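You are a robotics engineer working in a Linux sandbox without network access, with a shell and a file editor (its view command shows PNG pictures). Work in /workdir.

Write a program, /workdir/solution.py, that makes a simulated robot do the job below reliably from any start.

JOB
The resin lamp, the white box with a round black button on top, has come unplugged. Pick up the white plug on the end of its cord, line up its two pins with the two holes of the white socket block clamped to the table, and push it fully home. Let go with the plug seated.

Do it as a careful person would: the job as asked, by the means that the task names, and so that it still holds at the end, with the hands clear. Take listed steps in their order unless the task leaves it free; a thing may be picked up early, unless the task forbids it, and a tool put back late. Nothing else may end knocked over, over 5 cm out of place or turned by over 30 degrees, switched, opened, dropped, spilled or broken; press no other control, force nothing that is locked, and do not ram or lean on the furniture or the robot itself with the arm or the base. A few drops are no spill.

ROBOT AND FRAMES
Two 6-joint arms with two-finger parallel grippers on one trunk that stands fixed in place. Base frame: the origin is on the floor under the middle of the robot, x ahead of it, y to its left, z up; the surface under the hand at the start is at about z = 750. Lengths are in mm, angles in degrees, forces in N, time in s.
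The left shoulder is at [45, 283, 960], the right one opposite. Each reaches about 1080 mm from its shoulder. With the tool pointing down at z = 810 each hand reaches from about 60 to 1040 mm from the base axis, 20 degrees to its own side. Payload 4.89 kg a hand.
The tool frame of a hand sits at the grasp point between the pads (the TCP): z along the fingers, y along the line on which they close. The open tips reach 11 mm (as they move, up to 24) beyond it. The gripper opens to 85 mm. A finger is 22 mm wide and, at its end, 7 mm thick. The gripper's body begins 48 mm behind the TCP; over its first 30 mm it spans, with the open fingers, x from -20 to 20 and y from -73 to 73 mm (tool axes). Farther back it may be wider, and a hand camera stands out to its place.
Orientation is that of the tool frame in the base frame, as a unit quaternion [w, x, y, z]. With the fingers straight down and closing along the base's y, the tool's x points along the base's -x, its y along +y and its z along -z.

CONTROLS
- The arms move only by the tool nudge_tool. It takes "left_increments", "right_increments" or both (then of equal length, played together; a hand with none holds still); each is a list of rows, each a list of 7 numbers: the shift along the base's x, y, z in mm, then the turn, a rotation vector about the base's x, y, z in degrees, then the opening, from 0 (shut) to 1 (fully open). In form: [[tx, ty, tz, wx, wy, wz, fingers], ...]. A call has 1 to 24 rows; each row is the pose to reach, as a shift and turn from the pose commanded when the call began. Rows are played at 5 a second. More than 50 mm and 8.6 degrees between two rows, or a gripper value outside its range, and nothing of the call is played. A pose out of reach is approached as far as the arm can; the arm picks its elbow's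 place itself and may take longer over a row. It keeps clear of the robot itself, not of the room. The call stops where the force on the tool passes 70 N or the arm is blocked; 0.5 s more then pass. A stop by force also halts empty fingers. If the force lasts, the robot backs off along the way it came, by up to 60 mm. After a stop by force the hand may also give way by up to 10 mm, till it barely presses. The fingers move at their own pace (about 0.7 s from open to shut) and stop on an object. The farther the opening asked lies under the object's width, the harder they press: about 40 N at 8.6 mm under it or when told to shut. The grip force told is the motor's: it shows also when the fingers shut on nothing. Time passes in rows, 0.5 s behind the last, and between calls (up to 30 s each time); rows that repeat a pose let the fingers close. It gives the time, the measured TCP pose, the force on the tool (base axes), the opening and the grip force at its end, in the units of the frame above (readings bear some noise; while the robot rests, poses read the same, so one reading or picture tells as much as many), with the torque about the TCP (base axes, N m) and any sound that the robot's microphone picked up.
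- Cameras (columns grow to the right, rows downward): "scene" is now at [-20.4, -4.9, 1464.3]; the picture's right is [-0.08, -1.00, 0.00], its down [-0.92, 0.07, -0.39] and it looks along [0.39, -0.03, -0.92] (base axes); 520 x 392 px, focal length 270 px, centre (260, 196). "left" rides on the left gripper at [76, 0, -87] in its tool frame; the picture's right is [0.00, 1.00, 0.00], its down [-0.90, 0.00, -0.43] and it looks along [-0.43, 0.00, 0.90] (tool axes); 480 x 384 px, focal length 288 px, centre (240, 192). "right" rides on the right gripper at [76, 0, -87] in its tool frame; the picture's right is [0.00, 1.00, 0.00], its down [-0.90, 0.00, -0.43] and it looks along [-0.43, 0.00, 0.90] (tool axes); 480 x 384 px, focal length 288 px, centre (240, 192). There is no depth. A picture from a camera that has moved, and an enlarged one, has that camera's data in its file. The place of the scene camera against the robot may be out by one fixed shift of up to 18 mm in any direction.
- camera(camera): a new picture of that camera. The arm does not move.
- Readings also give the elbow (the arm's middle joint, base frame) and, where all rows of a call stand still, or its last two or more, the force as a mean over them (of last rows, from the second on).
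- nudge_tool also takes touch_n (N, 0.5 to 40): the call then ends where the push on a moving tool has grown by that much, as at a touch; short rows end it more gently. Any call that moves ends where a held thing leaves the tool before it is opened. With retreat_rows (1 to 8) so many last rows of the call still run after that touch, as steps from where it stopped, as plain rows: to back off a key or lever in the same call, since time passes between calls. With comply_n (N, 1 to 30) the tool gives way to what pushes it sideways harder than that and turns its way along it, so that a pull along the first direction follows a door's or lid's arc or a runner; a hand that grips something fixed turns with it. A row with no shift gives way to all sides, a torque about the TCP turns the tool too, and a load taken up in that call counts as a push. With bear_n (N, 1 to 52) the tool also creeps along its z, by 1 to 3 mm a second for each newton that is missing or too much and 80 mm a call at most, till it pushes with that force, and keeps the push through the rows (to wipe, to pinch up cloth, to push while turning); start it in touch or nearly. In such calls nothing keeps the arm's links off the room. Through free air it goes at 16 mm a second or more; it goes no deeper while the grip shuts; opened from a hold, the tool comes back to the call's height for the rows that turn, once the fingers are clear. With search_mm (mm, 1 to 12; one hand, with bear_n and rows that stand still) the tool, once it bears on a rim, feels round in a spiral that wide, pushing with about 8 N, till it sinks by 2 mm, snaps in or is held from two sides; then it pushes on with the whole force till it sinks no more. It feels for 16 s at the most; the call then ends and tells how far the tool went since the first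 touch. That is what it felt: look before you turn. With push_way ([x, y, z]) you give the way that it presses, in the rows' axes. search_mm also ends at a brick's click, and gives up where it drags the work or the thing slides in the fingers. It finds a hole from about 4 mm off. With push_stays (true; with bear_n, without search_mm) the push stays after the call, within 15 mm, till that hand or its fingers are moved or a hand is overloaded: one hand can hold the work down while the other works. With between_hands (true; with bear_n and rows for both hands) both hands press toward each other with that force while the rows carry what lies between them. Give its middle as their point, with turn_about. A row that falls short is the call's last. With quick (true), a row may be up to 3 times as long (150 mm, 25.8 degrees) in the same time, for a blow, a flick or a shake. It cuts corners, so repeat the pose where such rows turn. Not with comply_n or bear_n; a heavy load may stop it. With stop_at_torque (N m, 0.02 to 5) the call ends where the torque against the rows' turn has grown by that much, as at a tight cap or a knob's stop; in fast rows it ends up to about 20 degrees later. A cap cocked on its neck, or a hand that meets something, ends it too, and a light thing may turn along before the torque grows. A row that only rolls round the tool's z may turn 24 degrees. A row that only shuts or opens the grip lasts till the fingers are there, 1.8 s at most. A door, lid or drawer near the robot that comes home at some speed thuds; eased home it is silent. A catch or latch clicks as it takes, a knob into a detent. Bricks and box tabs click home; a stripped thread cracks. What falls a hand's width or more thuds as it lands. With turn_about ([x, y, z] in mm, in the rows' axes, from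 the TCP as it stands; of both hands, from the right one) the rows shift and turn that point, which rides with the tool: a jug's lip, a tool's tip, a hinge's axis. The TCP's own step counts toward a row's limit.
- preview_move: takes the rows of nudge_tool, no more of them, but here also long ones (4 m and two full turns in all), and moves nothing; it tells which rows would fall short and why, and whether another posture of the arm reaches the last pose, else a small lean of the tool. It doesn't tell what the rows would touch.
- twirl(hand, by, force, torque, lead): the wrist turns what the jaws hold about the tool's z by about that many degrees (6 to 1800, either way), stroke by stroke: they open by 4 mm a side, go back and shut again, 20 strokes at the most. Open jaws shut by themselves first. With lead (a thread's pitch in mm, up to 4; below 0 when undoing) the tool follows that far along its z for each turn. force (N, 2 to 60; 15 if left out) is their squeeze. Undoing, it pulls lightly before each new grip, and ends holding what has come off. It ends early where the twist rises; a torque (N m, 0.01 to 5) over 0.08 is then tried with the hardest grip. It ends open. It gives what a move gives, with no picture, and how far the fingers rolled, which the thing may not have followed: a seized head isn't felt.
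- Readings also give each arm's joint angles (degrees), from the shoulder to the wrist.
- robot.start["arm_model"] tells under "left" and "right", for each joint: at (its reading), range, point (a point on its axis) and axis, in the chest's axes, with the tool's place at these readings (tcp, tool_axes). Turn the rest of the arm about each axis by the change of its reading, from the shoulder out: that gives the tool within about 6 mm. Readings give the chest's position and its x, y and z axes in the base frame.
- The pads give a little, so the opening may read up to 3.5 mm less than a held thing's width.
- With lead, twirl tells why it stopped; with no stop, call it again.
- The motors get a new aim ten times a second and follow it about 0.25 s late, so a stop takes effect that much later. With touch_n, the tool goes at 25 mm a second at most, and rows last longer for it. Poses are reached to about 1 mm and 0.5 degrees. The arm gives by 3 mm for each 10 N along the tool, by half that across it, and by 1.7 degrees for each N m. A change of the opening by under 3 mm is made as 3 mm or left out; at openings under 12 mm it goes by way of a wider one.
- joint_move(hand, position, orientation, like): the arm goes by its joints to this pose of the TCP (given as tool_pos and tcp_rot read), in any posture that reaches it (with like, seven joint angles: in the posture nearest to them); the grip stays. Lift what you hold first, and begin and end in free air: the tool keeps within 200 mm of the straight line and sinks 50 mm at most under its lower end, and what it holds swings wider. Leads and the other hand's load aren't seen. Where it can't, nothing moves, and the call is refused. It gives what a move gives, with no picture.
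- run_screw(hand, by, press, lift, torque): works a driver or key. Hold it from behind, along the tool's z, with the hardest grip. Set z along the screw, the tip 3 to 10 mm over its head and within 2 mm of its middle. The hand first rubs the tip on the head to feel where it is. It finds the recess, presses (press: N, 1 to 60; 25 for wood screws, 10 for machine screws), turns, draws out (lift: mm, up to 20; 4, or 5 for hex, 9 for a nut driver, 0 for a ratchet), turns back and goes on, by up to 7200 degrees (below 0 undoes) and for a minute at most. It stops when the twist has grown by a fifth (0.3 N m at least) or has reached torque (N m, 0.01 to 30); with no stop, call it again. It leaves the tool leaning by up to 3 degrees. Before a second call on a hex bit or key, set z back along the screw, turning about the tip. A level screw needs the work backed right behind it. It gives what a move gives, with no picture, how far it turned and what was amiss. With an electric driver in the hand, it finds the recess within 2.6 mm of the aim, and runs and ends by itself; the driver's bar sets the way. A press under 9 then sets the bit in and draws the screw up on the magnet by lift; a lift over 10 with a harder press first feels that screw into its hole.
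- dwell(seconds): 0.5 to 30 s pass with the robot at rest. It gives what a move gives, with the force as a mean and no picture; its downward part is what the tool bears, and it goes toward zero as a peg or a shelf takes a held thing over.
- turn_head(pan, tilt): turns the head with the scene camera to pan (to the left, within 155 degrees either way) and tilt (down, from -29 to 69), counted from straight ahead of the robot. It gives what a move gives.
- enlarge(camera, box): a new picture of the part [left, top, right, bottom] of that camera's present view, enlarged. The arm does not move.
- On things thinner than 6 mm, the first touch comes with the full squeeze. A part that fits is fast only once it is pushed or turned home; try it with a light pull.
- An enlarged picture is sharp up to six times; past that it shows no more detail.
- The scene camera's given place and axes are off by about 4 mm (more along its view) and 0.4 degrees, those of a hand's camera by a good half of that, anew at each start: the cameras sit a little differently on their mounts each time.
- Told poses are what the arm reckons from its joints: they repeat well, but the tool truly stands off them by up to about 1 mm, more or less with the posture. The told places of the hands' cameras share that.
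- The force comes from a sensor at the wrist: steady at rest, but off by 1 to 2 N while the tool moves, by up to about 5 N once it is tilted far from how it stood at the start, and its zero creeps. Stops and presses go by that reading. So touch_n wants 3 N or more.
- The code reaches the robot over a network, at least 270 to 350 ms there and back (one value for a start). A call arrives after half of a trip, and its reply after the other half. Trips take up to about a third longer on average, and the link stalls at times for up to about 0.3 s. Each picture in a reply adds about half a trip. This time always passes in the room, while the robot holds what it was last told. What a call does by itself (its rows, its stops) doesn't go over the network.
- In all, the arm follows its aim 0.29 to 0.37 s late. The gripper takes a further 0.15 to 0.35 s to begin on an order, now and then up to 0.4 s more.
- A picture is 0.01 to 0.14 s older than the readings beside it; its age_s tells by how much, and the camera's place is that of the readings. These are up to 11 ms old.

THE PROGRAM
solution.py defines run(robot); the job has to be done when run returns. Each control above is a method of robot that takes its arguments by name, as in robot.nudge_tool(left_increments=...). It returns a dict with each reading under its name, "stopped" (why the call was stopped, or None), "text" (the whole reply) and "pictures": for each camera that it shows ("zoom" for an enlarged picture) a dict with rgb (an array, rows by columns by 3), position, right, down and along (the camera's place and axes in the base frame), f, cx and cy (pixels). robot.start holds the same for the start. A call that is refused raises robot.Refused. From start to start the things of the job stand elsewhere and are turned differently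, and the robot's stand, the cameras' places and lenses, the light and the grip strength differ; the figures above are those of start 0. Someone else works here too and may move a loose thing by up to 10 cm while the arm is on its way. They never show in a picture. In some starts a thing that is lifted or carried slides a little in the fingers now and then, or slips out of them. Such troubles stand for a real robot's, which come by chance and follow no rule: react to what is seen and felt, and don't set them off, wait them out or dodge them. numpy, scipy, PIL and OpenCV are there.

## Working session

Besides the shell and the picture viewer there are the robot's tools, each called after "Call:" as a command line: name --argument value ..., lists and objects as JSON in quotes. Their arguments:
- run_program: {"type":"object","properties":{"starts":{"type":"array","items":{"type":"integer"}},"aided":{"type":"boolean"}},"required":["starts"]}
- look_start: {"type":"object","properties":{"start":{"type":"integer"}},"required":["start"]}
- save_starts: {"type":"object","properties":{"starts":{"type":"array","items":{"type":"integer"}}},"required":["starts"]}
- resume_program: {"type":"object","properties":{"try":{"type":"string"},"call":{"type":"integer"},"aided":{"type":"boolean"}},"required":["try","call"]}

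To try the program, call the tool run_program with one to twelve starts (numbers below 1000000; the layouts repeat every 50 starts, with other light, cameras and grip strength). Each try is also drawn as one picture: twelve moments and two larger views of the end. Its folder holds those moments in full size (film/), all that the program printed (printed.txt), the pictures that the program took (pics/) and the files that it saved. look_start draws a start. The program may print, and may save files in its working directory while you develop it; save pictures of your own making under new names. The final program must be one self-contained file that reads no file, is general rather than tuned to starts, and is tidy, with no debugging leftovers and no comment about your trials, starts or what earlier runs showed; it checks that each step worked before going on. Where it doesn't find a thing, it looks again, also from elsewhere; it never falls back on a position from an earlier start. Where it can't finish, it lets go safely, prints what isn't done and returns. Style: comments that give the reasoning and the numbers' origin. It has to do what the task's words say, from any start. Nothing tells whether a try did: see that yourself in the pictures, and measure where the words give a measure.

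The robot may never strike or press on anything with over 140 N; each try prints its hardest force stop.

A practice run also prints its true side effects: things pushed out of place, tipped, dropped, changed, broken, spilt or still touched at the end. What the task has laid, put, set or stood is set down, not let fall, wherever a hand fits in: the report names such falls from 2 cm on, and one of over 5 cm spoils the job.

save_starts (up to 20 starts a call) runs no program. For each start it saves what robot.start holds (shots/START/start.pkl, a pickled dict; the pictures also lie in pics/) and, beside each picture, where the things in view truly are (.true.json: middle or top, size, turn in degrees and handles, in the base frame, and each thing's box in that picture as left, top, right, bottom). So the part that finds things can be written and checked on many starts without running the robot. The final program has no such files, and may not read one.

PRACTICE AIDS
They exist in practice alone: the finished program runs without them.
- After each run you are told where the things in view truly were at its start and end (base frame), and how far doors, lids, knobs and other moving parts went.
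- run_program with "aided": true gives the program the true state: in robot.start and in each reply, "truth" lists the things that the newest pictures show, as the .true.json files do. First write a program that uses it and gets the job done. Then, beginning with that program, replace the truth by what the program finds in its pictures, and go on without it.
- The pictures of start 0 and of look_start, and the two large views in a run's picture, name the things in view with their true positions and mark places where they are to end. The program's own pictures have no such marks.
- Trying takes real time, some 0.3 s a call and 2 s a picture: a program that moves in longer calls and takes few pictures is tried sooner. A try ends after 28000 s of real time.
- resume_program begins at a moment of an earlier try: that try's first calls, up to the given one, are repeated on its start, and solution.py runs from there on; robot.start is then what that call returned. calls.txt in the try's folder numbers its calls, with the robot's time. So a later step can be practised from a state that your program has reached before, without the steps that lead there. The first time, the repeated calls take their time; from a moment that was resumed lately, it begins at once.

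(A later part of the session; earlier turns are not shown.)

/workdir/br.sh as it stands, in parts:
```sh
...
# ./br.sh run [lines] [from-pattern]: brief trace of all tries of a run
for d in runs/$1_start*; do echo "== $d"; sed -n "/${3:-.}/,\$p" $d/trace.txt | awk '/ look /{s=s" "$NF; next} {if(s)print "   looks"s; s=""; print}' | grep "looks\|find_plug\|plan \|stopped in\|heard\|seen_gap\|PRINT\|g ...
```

Call:
run_program --starts '[20001,21003,22005,23008,24009,25012,26014,27015,28017,29019,30020,31023]'

```text
start 20001: the program ran to its end; ended at 127 s after 72 calls; force stops 0; side effects: none; picture: runs/030_start20001/film.png
truly, at the start (base frame, mm): resin lamp plug middle [394.0, 21.0, 771.0], turned -157.0 degrees; socket middle [305.0, 60.0, 782.0], turned 90.0 degrees; resin lamp button middle [440.0, -140.0, 843.0], slid to -0.0 (shut 0.0, open 2.0); clay roller crank middle [634.0, 193.0, 874.0], turned to 0.0 degrees (shut 0.0, open 360.0); resin lamp middle [405.0, -190.0, 795.0], turned 90.0 degrees; sponge middle [615.0, -35.0, 766.0]; back roller middle [606.0, 145.0, 855.0], turned to 0.0 degrees (shut 0.0, open 360.0); resin lamp drawer middle [442.0, -190.0, 774.0], slid to 0.0 (shut 0.0, open 100.0); rinsing cup middle [675.0, -272.0, 788.0], turned 90.0 degrees; resin pot lid middle [528.0, -309.0, 779.0], turned 90.0 degrees; resin pot middle [528.0, -309.0, 765.0], turned 90.0 degrees; pink polymer clay slab middle [740.0, -30.0, 754.0], turned 96.0 degrees; resin lamp cord middle [355.0, 0.0, 762.0]; green paint pot lid middle [551.0, -369.0, 779.0], turned 90.0 degrees; yellow clay ball middle [634.0, -350.0, 763.0]; green paint pot middle [551.0, -369.0, 765.0], turned 90.0 degrees
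truly, at the end (base frame, mm): resin lamp plug middle [305.0, 60.0, 796.0], turned 90.0 degrees; socket middle [305.0, 60.0, 782.0], turned 90.0 degrees; resin lamp cord middle [349.0, -4.0, 770.0]; paint brush middle [376.0, -585.0, 837.0], turned 90.0 degrees; paint brush middle [334.0, -600.0, 838.0], turned 91.0 degrees; paint brush middle [341.0, -556.0, 837.0], turned 90.0 degrees; resin lamp button middle [440.0, -140.0, 843.0], slid to -0.0 (shut 0.0, open 2.0); brush cup middle [350.0, -580.0, 795.0], turned 90.0 degrees; ball modelling tool middle [537.0, -684.0, 825.0], turned 116.0 degrees; resin lamp middle [405.0, -190.0, 795.0], turned 90.0 degrees; glass tool jar middle [540.0, -689.0, 809.0], turned 111.0 degrees; yellow paint pot lid middle [535.0, -550.0, 779.0], turned 90.0 degrees; banding wheel plate middle [385.0, -415.0, 800.0], turned to -0.0 degrees (shut 0.0, open 360.0); resin lamp drawer middle [442.0, -190.0, 774.0], slid to 0.0 (shut 0.0, open 100.0); yellow paint pot middle [535.0, -550.0, 765.0], turned 90.0 degrees; red paint pot lid middle [562.0, -492.0, 779.0], turned 90.0 degrees
truly, parts that move: resin lamp button slides from 0 (shut) to 2 (open) mm: -0 at the start, -0 to -0 on the way, -0 at the end; clay roller crank turns from 0 (shut) to 360 (open) degrees: 0 at the start, 0 to 0 on the way, 0 at the end; back roller turns from 0 (shut) to 360 (open) degrees: 0 at the start, 0 to 0 on the way, 0 at the end; resin lamp drawer slides from 0 (shut) to 100 (open) mm: 0 at the start, 0 to 0 on the way, 0 at the end; banding wheel plate turns from 0 (shut) to 360 (open) degrees: -0 at the start, -0 to -0 on the way, -0 at the end
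The plug is home.

start 21003: the program ran to its end; ended at 199 s after 103 calls; force stops 0; side effects: none; picture: runs/030_start21003/film.png
truly, at the start (base frame, mm): resin lamp plug middle [303.0, -17.0, 771.0], turned -17.0 degrees; socket middle [305.0, 60.0, 782.0], turned 90.0 degrees; clay roller crank middle [634.0, 193.0, 874.0], turned to 0.0 degrees (shut 0.0, open 360.0); back roller middle [606.0, 145.0, 855.0], turned to 0.0 degrees (shut 0.0, open 360.0); resin lamp button middle [440.0, -140.0, 843.0], slid to -0.0 (shut 0.0, open 2.0); rinsing cup middle [675.0, -272.0, 788.0], turned 90.0 degrees; resin pot lid middle [528.0, -309.0, 779.0], turned 90.0 degrees; green paint pot lid middle [551.0, -369.0, 779.0], turned 90.0 degrees; yellow clay ball middle [634.0, -350.0, 763.0]; resin lamp middle [405.0, -190.0, 795.0], turned 90.0 degrees; green paint pot middle [551.0, -369.0, 765.0], turned 90.0 degrees; resin lamp drawer middle [442.0, -190.0, 774.0], slid to 0.0 (shut 0.0, open 100.0); clay disc middle [739.0, -321.0, 754.0], turned 90.0 degrees; blue paint pot lid middle [522.0, -438.0, 779.0], turned 90.0 degrees; sponge middle [615.0, -35.0, 766.0]; blue paint pot middle [522.0, -438.0, 765.0], turned 90.0 degrees
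truly, at the end (base frame, mm): resin lamp plug middle [305.0, 60.0, 796.0], turned 90.0 degrees; socket middle [305.0, 60.0, 782.0], turned 90.0 degrees; resin lamp cord middle [399.0, 1.0, 798.0]; paint brush middle [376.0, -585.0, 837.0], turned 90.0 degrees; paint brush middle [334.0, -600.0, 838.0], turned 91.0 degrees; paint brush middle [341.0, -556.0, 837.0], turned 90.0 degrees; resin lamp button middle [440.0, -140.0, 843.0], slid to -0.0 (shut 0.0, open 2.0); brush cup middle [350.0, -580.0, 795.0], turned 90.0 degrees; ball modelling tool middle [537.0, -684.0, 825.0], turned 116.0 degrees; resin lamp middle [405.0, -190.0, 795.0], turned 90.0 degrees; glass tool jar middle [540.0, -689.0, 809.0], turned 111.0 degrees; yellow paint pot lid middle [535.0, -550.0, 779.0], turned 90.0 degrees; resin lamp drawer middle [442.0, -190.0, 774.0], slid to 0.0 (shut 0.0, open 100.0); banding wheel plate middle [385.0, -415.0, 800.0], turned to -0.0 degrees (shut 0.0, open 360.0); yellow paint pot middle [535.0, -550.0, 765.0], turned 90.0 degrees; red paint pot lid middle [562.0, -492.0, 779.0], turned 90.0 degrees
truly, parts that move: clay roller crank turns from 0 (shut) to 360 (open) degrees: 0 at the start, 0 to 0 on the way, 0 at the end; back roller turns from 0 (shut) to 360 (open) degrees: 0 at the start, 0 to 0 on the way, 0 at the end; resin lamp button slides from 0 (shut) to 2 (open) mm: -0 at the start, -0 to -0 on the way, -0 at the end; resin lamp drawer slides from 0 (shut) to 100 (open) mm: 0 at the start, 0 to 0 on the way, 0 at the end; banding wheel plate turns from 0 (shut) to 360 (open) degrees: -0 at the start, -0 to -0 on the way, -0 at the end
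The plug is home.

start 22005: the program ran to its end; ended at 136 s after 72 calls; force stops 0; side effects: none; picture: runs/030_start22005/film.png
truly, at the start (base frame, mm): resin lamp plug middle [358.0, 28.0, 768.0], turned -91.0 degrees; socket middle [305.0, 110.0, 782.0], turned 90.0 degrees; clay roller crank middle [634.0, 243.0, 874.0], turned to 0.0 degrees (shut 0.0, open 360.0); back roller middle [606.0, 195.0, 855.0], turned to 0.0 degrees (shut 0.0, open 360.0); resin lamp button middle [440.0, -90.0, 843.0], slid to -0.0 (shut 0.0, open 2.0); resin lamp middle [405.0, -140.0, 795.0], turned 90.0 degrees; resin lamp drawer middle [442.0, -140.0, 774.0], slid to 0.0 (shut 0.0, open 100.0); resin pot lid middle [528.0, -259.0, 779.0], turned 90.0 degrees; rinsing cup middle [675.0, -222.0, 788.0], turned 90.0 degrees; resin pot middle [528.0, -259.0, 765.0], turned 90.0 degrees; green paint pot lid middle [551.0, -319.0, 779.0], turned 90.0 degrees; sponge middle [615.0, 15.0, 766.0]; green paint pot middle [551.0, -319.0, 765.0], turned 90.0 degrees; yellow clay ball middle [634.0, -300.0, 763.0]; blue paint pot lid middle [522.0, -388.0, 779.0], turned 90.0 degrees; banding wheel plate middle [385.0, -365.0, 800.0], turned to -0.0 degrees (shut 0.0, open 360.0)
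truly, at the end (base frame, mm): resin lamp plug middle [305.0, 110.0, 796.0], turned 90.0 degrees; socket middle [305.0, 110.0, 782.0], turned 90.0 degrees; resin lamp cord middle [367.0, 26.0, 822.0]; paint brush middle [376.0, -534.0, 837.0], turned 90.0 degrees; paint brush middle [334.0, -549.0, 838.0], turned 91.0 degrees; resin lamp button middle [440.0, -90.0, 843.0], slid to -0.0 (shut 0.0, open 2.0); paint brush middle [341.0, -506.0, 837.0], turned 90.0 degrees; ball modelling tool middle [538.0, -634.0, 825.0], turned 116.0 degrees; cone modelling tool middle [547.0, -627.0, 826.0], turned 129.0 degrees; resin lamp middle [405.0, -140.0, 795.0], turned 90.0 degrees; brush cup middle [350.0, -530.0, 795.0], turned 90.0 degrees; glass tool jar middle [540.0, -639.0, 809.0], turned 111.0 degrees; yellow paint pot lid middle [535.0, -500.0, 779.0], turned 90.0 degrees; short white cord middle [418.0, -705.0, 751.0]; small paint pot lid middle [455.0, -728.0, 760.0], turned 90.0 degrees; white cord middle [405.0, -717.0, 751.0]
truly, parts that move: clay roller crank turns from 0 (shut) to 360 (open) degrees: 0 at the start, 0 to 0 on the way, 0 at the end; back roller turns from 0 (shut) to 360 (open) degrees: 0 at the start, 0 to 0 on the way, 0 at the end; resin lamp button slides from 0 (shut) to 2 (open) mm: -0 at the start, -0 to -0 on the way, -0 at the end; resin lamp drawer slides from 0 (shut) to 100 (open) mm: 0 at the start, 0 to 0 on the way, 0 at the end; banding wheel plate turns from 0 (shut) to 360 (open) degrees: -0 at the start, -0 to -0 on the way, -0 at the end
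The plug is home.

start 23008: the program ran to its end; ended at 225 s after 117 calls; force stops 0; side effects: none; picture: runs/030_start23008/film.png
truly, at the start (base frame, mm): resin lamp plug middle [393.0, 71.0, 771.0], turned 170.0 degrees; socket middle [305.0, 110.0, 782.0], turned 90.0 degrees; resin lamp button middle [440.0, -90.0, 843.0], slid to -0.0 (shut 0.0, open 2.0); sponge middle [615.0, 15.0, 766.0]; back roller middle [606.0, 195.0, 855.0], turned to 0.0 degrees (shut 0.0, open 360.0); resin lamp middle [405.0, -140.0, 795.0], turned 90.0 degrees; resin lamp drawer middle [442.0, -140.0, 774.0], slid to 0.0 (shut 0.0, open 100.0); clay roller crank middle [634.0, 243.0, 874.0], turned to 0.0 degrees (shut 0.0, open 360.0); pink polymer clay slab middle [740.0, 20.0, 754.0], turned 96.0 degrees; rinsing cup middle [675.0, -222.0, 788.0], turned 90.0 degrees; resin lamp cord middle [359.0, 49.0, 761.0]; resin pot lid middle [528.0, -259.0, 779.0], turned 90.0 degrees; resin pot middle [528.0, -259.0, 765.0], turned 90.0 degrees; green paint pot lid middle [551.0, -319.0, 779.0], turned 90.0 degrees; yellow clay ball middle [634.0, -300.0, 763.0]; green paint pot middle [551.0, -319.0, 765.0], turned 90.0 degrees
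truly, at the end (base frame, mm): resin lamp plug middle [305.0, 110.0, 796.0], turned 90.0 degrees; socket middle [305.0, 110.0, 782.0], turned 90.0 degrees; resin lamp cord middle [349.0, 48.0, 769.0]; paint brush middle [376.0, -535.0, 837.0], turned 90.0 degrees; paint brush middle [334.0, -550.0, 838.0], turned 91.0 degrees; paint brush middle [341.0, -506.0, 837.0], turned 90.0 degrees; ball modelling tool middle [537.0, -634.0, 825.0], turned 116.0 degrees; cone modelling tool middle [547.0, -627.0, 826.0], turned 129.0 degrees; resin lamp middle [405.0, -140.0, 795.0], turned 90.0 degrees; brush cup middle [350.0, -530.0, 795.0], turned 90.0 degrees; glass tool jar middle [540.0, -639.0, 809.0], turned 111.0 degrees; resin lamp drawer middle [442.0, -140.0, 774.0], slid to 0.0 (shut 0.0, open 100.0); yellow paint pot lid middle [535.0, -500.0, 779.0], turned 90.0 degrees; short white cord middle [417.0, -705.0, 751.0]; small paint pot lid middle [454.0, -729.0, 760.0], turned 90.0 degrees; white cord middle [405.0, -717.0, 751.0]
truly, parts that move: resin lamp button slides from 0 (shut) to 2 (open) mm: -0 at the start, -0 to -0 on the way, -0 at the end; back roller turns from 0 (shut) to 360 (open) degrees: 0 at the start, 0 to 0 on the way, 0 at the end; resin lamp drawer slides from 0 (shut) to 100 (open) mm: 0 at the start, 0 to 0 on the way, 0 at the end; clay roller crank turns from 0 (shut) to 360 (open) degrees: 0 at the start, 0 to 0 on the way, 0 at the end; banding wheel plate turns from 0 (shut) to 360 (open) degrees: -0 at the start, -0 to -0 on the way, -0 at the end
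Starting over: the right hand did not get to where it sees the socket.
The plug is home.

start 24009: the program ran to its end; ended at 142 s after 73 calls; force stops 0; side effects: none; picture: runs/030_start24009/film.png
truly, at the start (base frame, mm): resin lamp plug middle [544.0, -138.0, 771.0], turned 2.0 degrees; socket middle [305.0, 60.0, 782.0], turned 90.0 degrees; clay roller crank middle [634.0, 193.0, 874.0], turned to 0.0 degrees (shut 0.0, open 360.0); back roller middle [606.0, 145.0, 855.0], turned to 0.0 degrees (shut 0.0, open 360.0); rinsing cup middle [675.0, -272.0, 788.0], turned 90.0 degrees; yellow clay ball middle [634.0, -350.0, 763.0]; green paint pot lid middle [551.0, -369.0, 779.0], turned 90.0 degrees; clay disc middle [740.0, -391.0, 754.0], turned 90.0 degrees; red paint pot lid middle [562.0, -492.0, 779.0], turned 90.0 degrees; clay disc middle [739.0, -321.0, 754.0], turned 90.0 degrees; blue paint pot lid middle [522.0, -438.0, 779.0], turned 90.0 degrees; green paint pot middle [551.0, -369.0, 765.0], turned 90.0 degrees; resin pot lid middle [528.0, -309.0, 779.0], turned 90.0 degrees; dry clay tile middle [690.0, -515.0, 754.0], turned 98.0 degrees; red paint pot middle [562.0, -492.0, 765.0], turned 90.0 degrees; blue paint pot middle [522.0, -438.0, 765.0], turned 90.0 degrees
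truly, at the end (base frame, mm): resin lamp plug middle [305.0, 60.0, 796.0], turned 90.0 degrees; socket middle [305.0, 60.0, 782.0], turned 90.0 degrees; resin lamp cord middle [381.0, -6.0, 791.0]; paint brush middle [376.0, -585.0, 837.0], turned 90.0 degrees; paint brush middle [334.0, -600.0, 838.0], turned 91.0 degrees; paint brush middle [341.0, -556.0, 837.0], turned 90.0 degrees; resin lamp button middle [446.0, -144.0, 843.0], slid to -0.0 (shut 0.0, open 2.0); brush cup middle [350.0, -580.0, 795.0], turned 90.0 degrees; ball modelling tool middle [537.0, -684.0, 825.0], turned 116.0 degrees; resin lamp middle [408.0, -192.0, 795.0], turned 87.0 degrees; glass tool jar middle [540.0, -689.0, 809.0], turned 111.0 degrees; yellow paint pot lid middle [535.0, -550.0, 779.0], turned 90.0 degrees; banding wheel plate middle [385.0, -415.0, 800.0], turned to -0.0 degrees (shut 0.0, open 360.0); yellow paint pot middle [535.0, -550.0, 765.0], turned 90.0 degrees; resin lamp drawer middle [446.0, -194.0, 774.0], slid to 0.0 (shut 0.0, open 100.0); red paint pot lid middle [562.0, -492.0, 779.0], turned 90.0 degrees
truly, parts that move: clay roller crank turns from 0 (shut) to 360 (open) degrees: 0 at the start, 0 to 0 on the way, 0 at the end; back roller turns from 0 (shut) to 360 (open) degrees: 0 at the start, 0 to 0 on the way, 0 at the end; banding wheel plate turns from 0 (shut) to 360 (open) degrees: -0 at the start, -0 to -0 on the way, -0 at the end; resin lamp button slides from 0 (shut) to 2 (open) mm: -0 at the start, -0 to -0 on the way, -0 at the end; resin lamp drawer slides from 0 (shut) to 100 (open) mm: 0 at the start, 0 to 0 on the way, 0 at the end
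The plug is home.

start 25012: the program ran to its end; ended at 518 s after 292 calls; force stops 0; side effects: none; picture: runs/030_start25012/film.png
truly, at the start (base frame, mm): resin lamp plug middle [443.0, 72.0, 772.0], turned -103.0 degrees; socket middle [355.0, 110.0, 782.0], turned 90.0 degrees; resin lamp button middle [490.0, -90.0, 843.0], slid to -0.0 (shut 0.0, open 2.0); resin lamp middle [455.0, -140.0, 795.0], turned 90.0 degrees; resin lamp drawer middle [492.0, -140.0, 774.0], slid to 0.0 (shut 0.0, open 100.0); sponge middle [665.0, 15.0, 766.0]; back roller middle [656.0, 195.0, 855.0], turned to 0.0 degrees (shut 0.0, open 360.0); resin lamp cord middle [406.0, 43.0, 762.0]; resin pot lid middle [578.0, -259.0, 779.0], turned 90.0 degrees; resin pot middle [578.0, -259.0, 765.0], turned 90.0 degrees; clay roller crank middle [684.0, 243.0, 874.0], turned to 0.0 degrees (shut 0.0, open 360.0); rinsing cup middle [725.0, -222.0, 788.0], turned 90.0 degrees; pink polymer clay slab middle [790.0, 20.0, 754.0], turned 96.0 degrees; green paint pot lid middle [601.0, -319.0, 779.0], turned 90.0 degrees; green paint pot middle [601.0, -319.0, 765.0], turned 90.0 degrees; yellow clay ball middle [684.0, -300.0, 763.0]
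truly, at the end (base frame, mm): resin lamp plug middle [355.0, 110.0, 796.0], turned 90.0 degrees; socket middle [355.0, 110.0, 782.0], turned 90.0 degrees; resin lamp cord middle [400.0, 45.0, 770.0]; paint brush middle [384.0, -550.0, 838.0], turned 91.0 degrees; paint brush middle [426.0, -535.0, 837.0], turned 90.0 degrees; paint brush middle [391.0, -506.0, 837.0], turned 90.0 degrees; back roller middle [656.0, 195.0, 855.0], turned to 0.0 degrees (shut 0.0, open 360.0); resin lamp middle [455.0, -140.0, 795.0], turned 90.0 degrees; brush cup middle [400.0, -530.0, 795.0], turned 90.0 degrees; ball modelling tool middle [587.0, -634.0, 825.0], turned 116.0 degrees; clay roller crank middle [684.0, 243.0, 874.0], turned to 0.0 degrees (shut 0.0, open 360.0); sponge middle [665.0, 15.0, 766.0]; glass tool jar middle [590.0, -639.0, 809.0], turned 111.0 degrees; magenta clay pendant middle [381.0, -705.0, 755.0], turned 108.0 degrees; toothpick middle [345.0, -685.0, 751.0], turned 88.0 degrees; short white cord middle [467.0, -705.0, 751.0]
truly, parts that move: resin lamp button slides from 0 (shut) to 2 (open) mm: -0 at the start, -0 to -0 on the way, -0 at the end; resin lamp drawer slides from 0 (shut) to 100 (open) mm: 0 at the start, 0 to 0 on the way, 0 at the end; back roller turns from 0 (shut) to 360 (open) degrees: 0 at the start, 0 to 0 on the way, 0 at the end; clay roller crank turns from 0 (shut) to 360 (open) degrees: 0 at the start, 0 to 0 on the way, 0 at the end; banding wheel plate turns from 0 (shut) to 360 (open) degrees: -0 at the start, -0 to -0 on the way, -0 at the end
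Starting over: the cord or something else held the plug back.
The plug is home.

start 26014: the program ran to its end; ended at 135 s after 70 calls; force stops 0; side effects: none; picture: runs/030_start26014/film.png
truly, at the start (base frame, mm): resin lamp plug middle [443.0, -29.0, 771.0], turned 178.0 degrees; socket middle [355.0, 10.0, 782.0], turned 90.0 degrees; resin lamp button middle [490.0, -190.0, 843.0], slid to -0.0 (shut 0.0, open 2.0); resin lamp middle [455.0, -240.0, 795.0], turned 90.0 degrees; resin lamp drawer middle [492.0, -240.0, 774.0], slid to 0.0 (shut 0.0, open 100.0); sponge middle [665.0, -85.0, 766.0]; back roller middle [656.0, 95.0, 855.0], turned to 0.0 degrees (shut 0.0, open 360.0); clay roller crank middle [684.0, 143.0, 874.0], turned to 0.0 degrees (shut 0.0, open 360.0); resin lamp cord middle [408.0, -50.0, 761.0]; resin pot lid middle [578.0, -359.0, 779.0], turned 90.0 degrees; resin pot middle [578.0, -359.0, 765.0], turned 90.0 degrees; rinsing cup middle [725.0, -322.0, 788.0], turned 90.0 degrees; pink polymer clay slab middle [790.0, -80.0, 754.0], turned 96.0 degrees; green paint pot lid middle [601.0, -419.0, 779.0], turned 90.0 degrees; green paint pot middle [601.0, -419.0, 765.0], turned 90.0 degrees; yellow clay ball middle [684.0, -400.0, 763.0]
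truly, at the end (base frame, mm): resin lamp plug middle [355.0, 10.0, 796.0], turned 90.0 degrees; socket middle [355.0, 10.0, 782.0], turned 90.0 degrees; resin lamp cord middle [399.0, -52.0, 769.0]; paint brush middle [391.0, -606.0, 837.0], turned 90.0 degrees; paint brush middle [426.0, -635.0, 837.0], turned 90.0 degrees; paint brush middle [384.0, -650.0, 838.0], turned 91.0 degrees; resin lamp button middle [490.0, -190.0, 843.0], slid to -0.0 (shut 0.0, open 2.0); brush cup middle [400.0, -630.0, 795.0], turned 90.0 degrees; banding wheel plate middle [435.0, -465.0, 800.0], turned to -0.0 degrees (shut 0.0, open 360.0); resin lamp middle [455.0, -240.0, 795.0], turned 90.0 degrees; ball modelling tool middle [587.0, -734.0, 825.0], turned 116.0 degrees; cone modelling tool middle [597.0, -727.0, 826.0], turned 129.0 degrees; yellow paint pot lid middle [585.0, -600.0, 779.0], turned 90.0 degrees; banding wheel middle [435.0, -465.0, 770.0], turned 90.0 degrees; resin lamp drawer middle [492.0, -240.0, 774.0], slid to 0.0 (shut 0.0, open 100.0); blue paint pot lid middle [572.0, -488.0, 779.0], turned 90.0 degrees
truly, parts that move: resin lamp button slides from 0 (shut) to 2 (open) mm: -0 at the start, -0 to -0 on the way, -0 at the end; resin lamp drawer slides from 0 (shut) to 100 (open) mm: 0 at the start, 0 to 0 on the way, 0 at the end; back roller turns from 0 (shut) to 360 (open) degrees: 0 at the start, 0 to 0 on the way, 0 at the end; clay roller crank turns from 0 (shut) to 360 (open) degrees: 0 at the start, 0 to 0 on the way, 0 at the end; banding wheel plate turns from 0 (shut) to 360 (open) degrees: -0 at the start, -0 to -0 on the way, -0 at the end
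The plug is home.

start 27015: the program ran to its end; ended at 137 s after 72 calls; force stops 0; side effects: none; picture: runs/030_start27015/film.png
truly, at the start (base frame, mm): resin lamp plug middle [496.0, -11.0, 771.0], turned -83.0 degrees; socket middle [305.0, 60.0, 782.0], turned 90.0 degrees; clay roller crank middle [634.0, 193.0, 874.0], turned to 0.0 degrees (shut 0.0, open 360.0); back roller middle [606.0, 145.0, 855.0], turned to 0.0 degrees (shut 0.0, open 360.0); resin lamp button middle [440.0, -140.0, 843.0], slid to -0.0 (shut 0.0, open 2.0); resin lamp middle [405.0, -190.0, 795.0], turned 90.0 degrees; resin pot lid middle [528.0, -309.0, 779.0], turned 90.0 degrees; resin lamp drawer middle [442.0, -190.0, 774.0], slid to 0.0 (shut 0.0, open 100.0); resin pot middle [528.0, -309.0, 765.0], turned 90.0 degrees; rinsing cup middle [675.0, -272.0, 788.0], turned 90.0 degrees; green paint pot lid middle [551.0, -369.0, 779.0], turned 90.0 degrees; green paint pot middle [551.0, -369.0, 765.0], turned 90.0 degrees; yellow clay ball middle [634.0, -350.0, 763.0]; sponge middle [615.0, -35.0, 766.0]; banding wheel plate middle [385.0, -415.0, 800.0], turned to -0.0 degrees (shut 0.0, open 360.0); blue paint pot lid middle [522.0, -438.0, 779.0], turned 90.0 degrees
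truly, at the end (base frame, mm): resin lamp plug middle [305.0, 60.0, 796.0], turned 90.0 degrees; socket middle [305.0, 60.0, 782.0], turned 90.0 degrees; resin lamp cord middle [360.0, -11.0, 785.0]; paint brush middle [376.0, -585.0, 837.0], turned 90.0 degrees; paint brush middle [334.0, -600.0, 838.0], turned 91.0 degrees; paint brush middle [341.0, -556.0, 837.0], turned 90.0 degrees; resin lamp button middle [440.0, -140.0, 843.0], slid to -0.0 (shut 0.0, open 2.0); brush cup middle [350.0, -580.0, 795.0], turned 90.0 degrees; ball modelling tool middle [537.0, -684.0, 825.0], turned 116.0 degrees; resin lamp middle [405.0, -190.0, 795.0], turned 90.0 degrees; glass tool jar middle [540.0, -689.0, 809.0], turned 111.0 degrees; yellow paint pot lid middle [535.0, -550.0, 779.0], turned 90.0 degrees; banding wheel plate middle [385.0, -415.0, 800.0], turned to -0.0 degrees (shut 0.0, open 360.0); yellow paint pot middle [535.0, -550.0, 765.0], turned 90.0 degrees; resin lamp drawer middle [442.0, -190.0, 774.0], slid to 0.0 (shut 0.0, open 100.0); red paint pot lid middle [562.0, -492.0, 779.0], turned 90.0 degrees
truly, parts that move: clay roller crank turns from 0 (shut) to 360 (open) degrees: 0 at the start, 0 to 0 on the way, 0 at the end; back roller turns from 0 (shut) to 360 (open) degrees: 0 at the start, 0 to 0 on the way, 0 at the end; resin lamp button slides from 0 (shut) to 2 (open) mm: -0 at the start, -0 to -0 on the way, -0 at the end; resin lamp drawer slides from 0 (shut) to 100 (open) mm: 0 at the start, 0 to 0 on the way, 0 at the end; banding wheel plate turns from 0 (shut) to 360 (open) degrees: -0 at the start, -0 to -0 on the way, -0 at the end
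The plug is home.

start 28017: the program ran to its end; ended at 165 s after 86 calls; force stops 0; side effects: none; picture: runs/030_start28017/film.png
truly, at the start (base frame, mm): resin lamp plug middle [583.0, -189.0, 771.0], turned 159.0 degrees; socket middle [355.0, 10.0, 782.0], turned 90.0 degrees; clay roller crank middle [684.0, 143.0, 874.0], turned to 0.0 degrees (shut 0.0, open 360.0); back roller middle [656.0, 95.0, 855.0], turned to 0.0 degrees (shut 0.0, open 360.0); green paint pot lid middle [601.0, -419.0, 779.0], turned 90.0 degrees; rinsing cup middle [725.0, -322.0, 788.0], turned 90.0 degrees; resin pot lid middle [578.0, -359.0, 779.0], turned 90.0 degrees; yellow clay ball middle [684.0, -400.0, 763.0]; green paint pot middle [601.0, -419.0, 765.0], turned 90.0 degrees; blue paint pot lid middle [572.0, -488.0, 779.0], turned 90.0 degrees; sponge middle [665.0, -85.0, 766.0]; red paint pot lid middle [612.0, -542.0, 779.0], turned 90.0 degrees; blue paint pot middle [572.0, -488.0, 765.0], turned 90.0 degrees; resin lamp button middle [490.0, -190.0, 843.0], slid to -0.0 (shut 0.0, open 2.0); clay disc middle [790.0, -370.0, 754.0], turned 90.0 degrees; clay disc middle [790.0, -440.0, 754.0], turned 90.0 degrees
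truly, at the end (base frame, mm): resin lamp plug middle [355.0, 10.0, 796.0], turned 90.0 degrees; socket middle [355.0, 10.0, 782.0], turned 90.0 degrees; resin lamp cord middle [433.0, -48.0, 774.0]; paint brush middle [391.0, -606.0, 837.0], turned 90.0 degrees; paint brush middle [426.0, -634.0, 837.0], turned 90.0 degrees; paint brush middle [384.0, -649.0, 838.0], turned 91.0 degrees; resin lamp button middle [490.0, -190.0, 843.0], slid to -0.0 (shut 0.0, open 2.0); brush cup middle [400.0, -630.0, 795.0], turned 90.0 degrees; resin lamp middle [455.0, -240.0, 795.0], turned 90.0 degrees; banding wheel plate middle [435.0, -465.0, 800.0], turned to -0.0 degrees (shut 0.0, open 360.0); resin lamp drawer middle [492.0, -240.0, 774.0], slid to 0.0 (shut 0.0, open 100.0); ball modelling tool middle [588.0, -734.0, 825.0], turned 116.0 degrees; cone modelling tool middle [597.0, -727.0, 826.0], turned 129.0 degrees; yellow paint pot lid middle [585.0, -600.0, 779.0], turned 90.0 degrees; banding wheel middle [435.0, -465.0, 770.0], turned 90.0 degrees; blue paint pot lid middle [572.0, -488.0, 779.0], turned 90.0 degrees
truly, parts that move: clay roller crank turns from 0 (shut) to 360 (open) degrees: 0 at the start, 0 to 0 on the way, 0 at the end; back roller turns from 0 (shut) to 360 (open) degrees: 0 at the start, 0 to 0 on the way, 0 at the end; resin lamp button slides from 0 (shut) to 2 (open) mm: -0 at the start, -0 to -0 on the way, -0 at the end; banding wheel plate turns from 0 (shut) to 360 (open) degrees: -0 at the start, -0 to -0 on the way, -0 at the end; resin lamp drawer slides from 0 (shut) to 100 (open) mm: 0 at the start, 0 to 0 on the way, 0 at the end
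The plug is home.

start 29019: the program ran to its end; ended at 205 s after 112 calls; force stops 0; side effects: none; picture: runs/030_start29019/film.png
truly, at the start (base frame, mm): resin lamp plug middle [498.0, 34.0, 767.0], turned 120.0 degrees; socket middle [305.0, 110.0, 782.0], turned 90.0 degrees; clay roller crank middle [634.0, 243.0, 874.0], turned to 0.0 degrees (shut 0.0, open 360.0); rinsing cup middle [675.0, -222.0, 788.0], turned 90.0 degrees; resin lamp button middle [440.0, -90.0, 843.0], slid to -0.0 (shut 0.0, open 2.0); sponge middle [615.0, 15.0, 766.0]; back roller middle [606.0, 195.0, 855.0], turned to 0.0 degrees (shut 0.0, open 360.0); pink polymer clay slab middle [740.0, 20.0, 754.0], turned 96.0 degrees; resin pot lid middle [528.0, -259.0, 779.0], turned 90.0 degrees; resin pot middle [528.0, -259.0, 765.0], turned 90.0 degrees; yellow clay ball middle [634.0, -300.0, 763.0]; clay disc middle [739.0, -271.0, 754.0], turned 90.0 degrees; resin lamp middle [405.0, -140.0, 795.0], turned 90.0 degrees; green paint pot lid middle [551.0, -319.0, 779.0], turned 90.0 degrees; green paint pot middle [551.0, -319.0, 765.0], turned 90.0 degrees; resin lamp cord middle [461.0, 46.0, 759.0]
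truly, at the end (base frame, mm): resin lamp plug middle [305.0, 110.0, 796.0], turned -90.0 degrees; socket middle [305.0, 110.0, 782.0], turned 90.0 degrees; resin lamp cord middle [303.0, 32.0, 796.0]; paint brush middle [376.0, -535.0, 837.0], turned 90.0 degrees; paint brush middle [334.0, -550.0, 838.0], turned 91.0 degrees; resin lamp button middle [440.0, -90.0, 843.0], slid to -0.0 (shut 0.0, open 2.0); paint brush middle [341.0, -506.0, 837.0], turned 90.0 degrees; ball modelling tool middle [537.0, -634.0, 825.0], turned 116.0 degrees; cone modelling tool middle [547.0, -627.0, 826.0], turned 129.0 degrees; resin lamp middle [405.0, -140.0, 795.0], turned 90.0 degrees; brush cup middle [350.0, -530.0, 795.0], turned 90.0 degrees; glass tool jar middle [540.0, -639.0, 809.0], turned 111.0 degrees; resin lamp drawer middle [442.0, -140.0, 774.0], slid to 0.0 (shut 0.0, open 100.0); yellow paint pot lid middle [535.0, -500.0, 779.0], turned 90.0 degrees; short white cord middle [417.0, -705.0, 751.0]; small paint pot lid middle [454.0, -729.0, 760.0], turned 90.0 degrees
truly, parts that move: clay roller crank turns from 0 (shut) to 360 (open) degrees: 0 at the start, 0 to 0 on the way, 0 at the end; resin lamp button slides from 0 (shut) to 2 (open) mm: -0 at the start, -0 to -0 on the way, -0 at the end; back roller turns from 0 (shut) to 360 (open) degrees: 0 at the start, 0 to 0 on the way, 0 at the end; banding wheel plate turns from 0 (shut) to 360 (open) degrees: -0 at the start, -0 to -0 on the way, -0 at the end; resin lamp drawer slides from 0 (shut) to 100 (open) mm: 0 at the start, 0 to 0 on the way, 0 at the end
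The plug is home.

start 30020: the program ran to its end; ended at 129 s after 72 calls; force stops 0; side effects: none; picture: runs/030_start30020/film.png
truly, at the start (base frame, mm): resin lamp plug middle [468.0, -1.0, 771.0], turned -72.0 degrees; socket middle [305.0, 10.0, 782.0], turned 90.0 degrees; resin lamp button middle [440.0, -190.0, 843.0], slid to -0.0 (shut 0.0, open 2.0); clay roller crank middle [634.0, 143.0, 874.0], turned to 0.0 degrees (shut 0.0, open 360.0); back roller middle [606.0, 95.0, 855.0], turned to 0.0 degrees (shut 0.0, open 360.0); resin lamp middle [405.0, -240.0, 795.0], turned 90.0 degrees; resin lamp drawer middle [442.0, -240.0, 774.0], slid to 0.0 (shut 0.0, open 100.0); rinsing cup middle [675.0, -322.0, 788.0], turned 90.0 degrees; resin pot lid middle [528.0, -359.0, 779.0], turned 90.0 degrees; sponge middle [615.0, -85.0, 766.0]; resin pot middle [528.0, -359.0, 765.0], turned 90.0 degrees; green paint pot lid middle [551.0, -419.0, 779.0], turned 90.0 degrees; yellow clay ball middle [634.0, -400.0, 763.0]; green paint pot middle [551.0, -419.0, 765.0], turned 90.0 degrees; pink polymer clay slab middle [740.0, -80.0, 754.0], turned 96.0 degrees; clay disc middle [739.0, -371.0, 754.0], turned 90.0 degrees
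truly, at the end (base frame, mm): resin lamp plug middle [305.0, 10.0, 796.0], turned 90.0 degrees; socket middle [305.0, 10.0, 782.0], turned 90.0 degrees; resin lamp cord middle [349.0, -51.0, 769.0]; paint brush middle [376.0, -635.0, 837.0], turned 90.0 degrees; paint brush middle [341.0, -606.0, 837.0], turned 90.0 degrees; paint brush middle [334.0, -650.0, 838.0], turned 91.0 degrees; resin lamp button middle [440.0, -190.0, 843.0], slid to -0.0 (shut 0.0, open 2.0); brush cup middle [350.0, -630.0, 795.0], turned 90.0 degrees; resin lamp middle [405.0, -240.0, 795.0], turned 90.0 degrees; banding wheel plate middle [385.0, -465.0, 800.0], turned to -0.0 degrees (shut 0.0, open 360.0); ball modelling tool middle [537.0, -734.0, 825.0], turned 116.0 degrees; cone modelling tool middle [547.0, -727.0, 826.0], turned 129.0 degrees; yellow paint pot lid middle [535.0, -600.0, 779.0], turned 90.0 degrees; glass tool jar middle [540.0, -739.0, 809.0], turned 111.0 degrees; blue paint pot lid middle [522.0, -488.0, 779.0], turned 90.0 degrees; resin lamp drawer middle [442.0, -240.0, 774.0], slid to 0.0 (shut 0.0, open 100.0)
truly, parts that move: resin lamp button slides from 0 (shut) to 2 (open) mm: -0 at the start, -0 to -0 on the way, -0 at the end; clay roller crank turns from 0 (shut) to 360 (open) degrees: 0 at the start, 0 to 0 on the way, 0 at the end; back roller turns from 0 (shut) to 360 (open) degrees: 0 at the start, 0 to 0 on the way, 0 at the end; resin lamp drawer slides from 0 (shut) to 100 (open) mm: 0 at the start, 0 to 0 on the way, 0 at the end; banding wheel plate turns from 0 (shut) to 360 (open) degrees: -0 at the start, -0 to -0 on the way, -0 at the end
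The plug is home.

start 31023: the program ran to its end; ended at 137 s after 73 calls; force stops 0; side effects: none; picture: runs/030_start31023/film.png
truly, at the start (base frame, mm): resin lamp plug middle [488.0, -54.0, 771.0], turned -131.0 degrees; socket middle [355.0, 10.0, 782.0], turned 90.0 degrees; resin lamp button middle [490.0, -190.0, 843.0], slid to -0.0 (shut 0.0, open 2.0); clay roller crank middle [684.0, 143.0, 874.0], turned to 0.0 degrees (shut 0.0, open 360.0); resin lamp middle [455.0, -240.0, 795.0], turned 90.0 degrees; back roller middle [656.0, 95.0, 855.0], turned to 0.0 degrees (shut 0.0, open 360.0); resin lamp drawer middle [492.0, -240.0, 774.0], slid to 0.0 (shut 0.0, open 100.0); resin pot lid middle [578.0, -359.0, 779.0], turned 90.0 degrees; resin pot middle [578.0, -359.0, 765.0], turned 90.0 degrees; banding wheel plate middle [435.0, -465.0, 800.0], turned to -0.0 degrees (shut 0.0, open 360.0); green paint pot lid middle [601.0, -419.0, 779.0], turned 90.0 degrees; green paint pot middle [601.0, -419.0, 765.0], turned 90.0 degrees; rinsing cup middle [725.0, -322.0, 788.0], turned 90.0 degrees; resin lamp cord middle [408.0, -57.0, 763.0]; blue paint pot lid middle [572.0, -488.0, 779.0], turned 90.0 degrees; banding wheel middle [435.0, -465.0, 770.0], turned 90.0 degrees
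truly, at the end (base frame, mm): resin lamp plug middle [355.0, 10.0, 796.0], turned 90.0 degrees; socket middle [355.0, 10.0, 782.0], turned 90.0 degrees; resin lamp cord middle [400.0, -51.0, 768.0]; paint brush middle [391.0, -606.0, 837.0], turned 90.0 degrees; paint brush middle [426.0, -635.0, 837.0], turned 90.0 degrees; paint brush middle [384.0, -650.0, 838.0], turned 91.0 degrees; resin lamp button middle [490.0, -190.0, 843.0], slid to -0.0 (shut 0.0, open 2.0); brush cup middle [400.0, -630.0, 795.0], turned 90.0 degrees; resin lamp middle [455.0, -240.0, 795.0], turned 90.0 degrees; banding wheel plate middle [435.0, -465.0, 800.0], turned to -0.0 degrees (shut 0.0, open 360.0); resin lamp drawer middle [492.0, -240.0, 774.0], slid to 0.0 (shut 0.0, open 100.0); ball modelling tool middle [587.0, -734.0, 825.0], turned 116.0 degrees; cone modelling tool middle [597.0, -727.0, 826.0], turned 129.0 degrees; yellow paint pot lid middle [585.0, -600.0, 779.0], turned 90.0 degrees; banding wheel middle [435.0, -465.0, 770.0], turned 90.0 degrees; blue paint pot lid middle [572.0, -488.0, 779.0], turned 90.0 degrees
truly, parts that move: resin lamp button slides from 0 (shut) to 2 (open) mm: -0 at the start, -0 to -0 on the way, -0 at the end; clay roller crank turns from 0 (shut) to 360 (open) degrees: 0 at the start, 0 to 0 on the way, 0 at the end; back roller turns from 0 (shut) to 360 (open) degrees: 0 at the start, 0 to 0 on the way, 0 at the end; resin lamp drawer slides from 0 (shut) to 100 (open) mm: 0 at the start, 0 to 0 on the way, 0 at the end; banding wheel plate turns from 0 (shut) to 360 (open) degrees: -0 at the start, -0 to -0 on the way, -0 at the end
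The plug is home.
```

```bash
cd /workdir; grep -B3 -A4 "right hand did not" runs/030_start23008/trace.txt | sed 's/, / /g' | cut -c1-260; echo; grep -h " r [0-9]* {'touch" runs/030_*/trace.txt runs/029_*/trace.txt | sed 's/, / /g; s/ w .*//' | cut -c8-140 | awk '{print}' | head -26
```

```text
 104.2 grip 0.95 slid [-11.    0.8 -13.4] [-2.6 41.3  0.2] tips [27.7 -1.4  6.8] tilt [-0.4 -0.7] hd 88.9 
 109.2   #55 r 19 {} [310.6 -119.2 963.8] F [1.4 -0.9 0.6] T [0.08 0.1 0.14] w 85.3 0.1  ['right hand out of reach approached as far as the arm can: row 17 (row 17: the arm would meet the other arm; short by 10.0 mm and 2.0 degrees)']
 109.2   move fell short right [40.3  7.4]
 109.2 PRINT Starting over: the right hand did not get to where it sees the socket.
 110.7   #56 l 2 {'touch_n': 20} [332.8 83.5 848.8] F [-2.7 -1.6 -2.0] T [-0.21 -0.09 -0.15] w 39.9 40.3  
 112.0   #57 l 6 {'touch_n': 10} [332.8 83.5 848.8] F [-2.7 -1.6 -2.0] T [-0.21 -0.09 -0.15] w 39.9 40.3  ['left hand out of reach approached as far as the arm can: row 1 (row 1: the arm would meet the other arm; short by 14.0 mm and 0.0 degrees)']
 112.0   move fell short left [69.7  0.2]
 113.6   #58 l 12 {'touch_n': 5} [333.0 83.0 842.3] F [-2.0 -1.0 0.1] T [-0.17 -0.19 -0.15] w 39.9 40.6 stopped in row 4 (left hand): the force on the tool changed by as much as was asked; the c 

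  #51 r 4 {'touch_n': 6.0} [303.3 -131.4 924.3] F [0.4 0.0 0.6] T [-0.03 0.04 0.13]
  #82 r 4 {'touch_n': 6.0} [305.9 -130.6 924.2] F [0.2 -0.3 -0.4] T [0.03 0.0 -0.02]
  #54 r 3 {'touch_n': 6.0} [306.3 -80.1 925.6] F [1.8 1.2 0.3] T [-0.21 0.12 0.14]
  #99 r 4 {'touch_n': 6.0} [304.7 -80.2 925.6] F [1.6 -0.6 1.1] T [-0.01 0.12 0.19]
  #55 r 4 {'touch_n': 6.0} [303.6 -131.5 924.1] F [2.3 -1.1 2.5] T [-0.15 0.21 0.19]
  #271 r 4 {'touch_n': 6.0} [355.5 -81.7 923.9] F [0.3 -0.6 -0.4] T [0.1 0.06 -0.07]
  #52 r 4 {'touch_n': 6.0} [354.5 -181.6 925.1] F [-0.9 0.3 1.7] T [-0.16 -0.08 -0.08]
  #54 r 4 {'touch_n': 6.0} [307.1 -132.6 923.6] F [2.3 0.7 -0.3] T [-0.11 0.22 0.2]
  #55 r 4 {'touch_n': 6.0} [356.9 -182.4 922.9] F [0.4 -0.7 1.4] T [-0.1 0.01 0.06]
  #94 r 4 {'touch_n': 6.0} [304.4 -81.8 924.1] F [-1.4 -0.5 1.6] T [-0.07 -0.09 -0.09]
  #51 r 4 {'touch_n': 6.0} [303.0 -182.1 924.2] F [-0.3 0.6 -0.3] T [-0.02 -0.05 -0.05]
  #52 r 4 {'touch_n': 6.0} [356.9 -182.7 923.3] F [-1.5 -0.7 -0.9] T [0.14 -0.13 -0.09]
  #62 r 4 {'touch_n': 6.0} [354.8 -131.3 924.5] F [0.7 -1.0 -0.3] T [0.11 0.07 0.08]
  #55 r 4 {'touch_n': 6.0} [354.3 -80.6 925.1] F [2.6 -1.9 -2.3] T [0.6 0.2 0.33]
  #51 r 4 {'touch_n': 6.0} [307.6 -82.3 923.2] F [-2.7 2.5 -1.0] T [-0.12 -0.25 -0.23]
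  #54 r 4 {'touch_n': 6.0} [305.7 -132.6 923.8] F [-0.2 -0.6 2.3] T [-0.11 -0.04 -0.04]
  #88 r 3 {'touch_n': 6.0} [254.1 -129.4 925.4] F [-0.2 -0.7 -1.2] T [0.14 -0.05 0.01]
  #86 r 4 {'touch_n': 6.0} [307.1 -81.8 923.0] F [0.8 0.8 -0.5] T [-0.04 0.06 0.07]
  #56 r 3 {'touch_n': 6.0} [354.5 -79.4 926.2] F [1.1 -0.4 0.4] T [0.01 0.1 0.05]
  #54 r 4 {'touch_n': 6.0} [306.4 -181.7 923.4] F [-0.5 0.3 0.6] T [-0.05 -0.1 -0.05]
  #55 r 3 {'touch_n': 6.0} [253.8 -182.2 925.6] F [-2.0 -3.2 1.4] T [0.21 -0.2 -0.25]
  #62 r 4 {'touch_n': 6.0} [304.0 -81.4 923.7] F [-0.6 0.1 0.3] T [-0.08 -0.13 -0.06]
  #54 r 4 {'touch_n': 6.0} [306.0 -80.1 924.2] F [0.4 -0.5 -0.6] T [0.18 0.1 0.04]
  #55 r 4 {'touch_n': 6.0} [304.9 -132.6 923.8] F [1.9 0.9 1.2] T [-0.24 0.21 0.25]
```

```bash
cd /workdir && grep "find_plug\|plan \|STOP\|stopped in\|PRINT\|seen_gap\|heard" runs/030_start25012/trace.txt | sed -e 's/stopped in row \([0-9]*\) (left hand): /STOP\1 /; s/the force on the tool changed.*/touch/; s/, / /g; s/  */ /g; s/ T \[[^]]*\]//; s/find_plug \[[^]]*\]/found/' | cut -c1-175
```

```text
 58.1 found [443.3 71.1 781.4] hd-103.5 z[-0.9 -3.5] 0.93
 58.1 plan caught True 210 bulge -96 w 40.0 54.0 cost 12.0 14.7 tips [-17.4 0. -6. ] pick [ 3.5 -0.9 76.5] place [ 0. 0. -90.1] cord 0 True
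 88.1 #47 l 6 {'touch_n': 14} [453.7 109.3 826.1] F [-1.3 -0.7 -5.0] w 40.8 36.8 STOP4 touch
 90.7 #49 l 4 {'touch_n': 14} [452.3 112.5 827.2] F [-1.6 -0.4 -5.1] w 40.8 36.3 STOP2 touch
 101.9 #55 l 10 {'touch_n': 20} [383.4 87.2 850.9] F [4.9 0.3 -24.3] w 36.7 26.6 STOP10 touch
 101.9 PRINT Starting over: the cord or something else held the plug back.
 164.4 found [389.9 145.1 815.9] hd9.8 z[45.4 25.1] 0.91
 164.4 plan caught True 276 bulge 18 w 40.0 62.0 cost 17.0 8.0 tips [19.1 0. 3.8] pick [-20.9 28.6 23. ] place [ 10.5 -28.1 20.6] cord -69 False
 202.0 #106 l 10 {'touch_n': 10.0} [404.4 159.9 849.3] F [0.1 -0.4 -4.7] w 40.1 37.1 STOP6 touch
 207.7 #110 l 12 {'touch_n': 5} [410.3 178.5 838.6] F [0.6 0.4 -1.4] w 40.1 36.8 STOP6 touch
 242.3 found [399.8 168.6 803.6] hd-16.8 z[49.7 22.8] 0.96
 242.3 plan caught True 90 bulge 19 w 40.0 62.0 cost 21.5 14.5 tips [-4.5 0. 6.5] pick [-21.6 21. 16.7] place [ -6.3 -11.4 13.3] cord -77 False
 268.4 #145 l 3 {'touch_n': 10.0} [409.4 177.9 848.8] F [0.8 -2.5 -8.6] w 40.1 36.3 STOP3 touch
 273.3 #149 l 8 {'touch_n': 5} [395.4 173.0 833.8] F [1.0 0.9 -0.3] w 40.1 36.2 STOP4 touch
 311.4 found [409.1 176.6 778.6] hd-38.5 z[48.9 21.3] 0.96
 311.4 plan caught True 84 bulge 15 w 40.0 62.0 cost 21.5 13.7 tips [-4.5 0. 6.5] pick [-33.4 15.3 3.9] place [-17.2 -19.9 -4.8] cord -98 False
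 340.7 #188 l 8 {'touch_n': 10.0} [405.8 184.0 835.3] F [0.8 -0.3 -5.0] w 40.1 36.2 STOP7 touch
 378.4 found [408.8 177.1 778.5] hd-37.2 z[48.4 22.2] 0.96
 378.4 plan caught True 96 bulge 16 w 40.0 62.0 cost 21.5 13.7 tips [-4.5 0. 6.5] pick [-33.7 14.3 4.7] place [-17. -20.4 -4. ] cord -97 False
 410.3 #230 l 8 {'touch_n': 5} [400.9 175.8 826.2] F [1.3 0.9 -1.5] w 40.1 36.9 STOP6 touch
 447.9 found [416.7 169.6 778.8] hd-32.4 z[41.2 23.1] 0.96
 447.9 plan caught True 84 bulge 8 w 36.0 58.0 cost 28.0 0.0 tips [ 0. -6.5 -0.9] pick [ 3.2 37.8 -117.2] place [ 0. 30. -0.1] cord 0 True
 498.2 #280 l 10 {'touch_n': 7} [371.9 110.4 843.1] F [0.5 1.4 0.1] w 36.5 37.0 STOP9 touch
 501.7 #283 l 8 {'bear_n': 40.0 'push_way': [0 0 -1]} [372.4 110.2 829.5] F [-5.5 1.9 38.4] w 36.0 37.3 ['heard: snap']
 505.8 seen_gap -0.19
 505.8 PRINT The plug is home.
```

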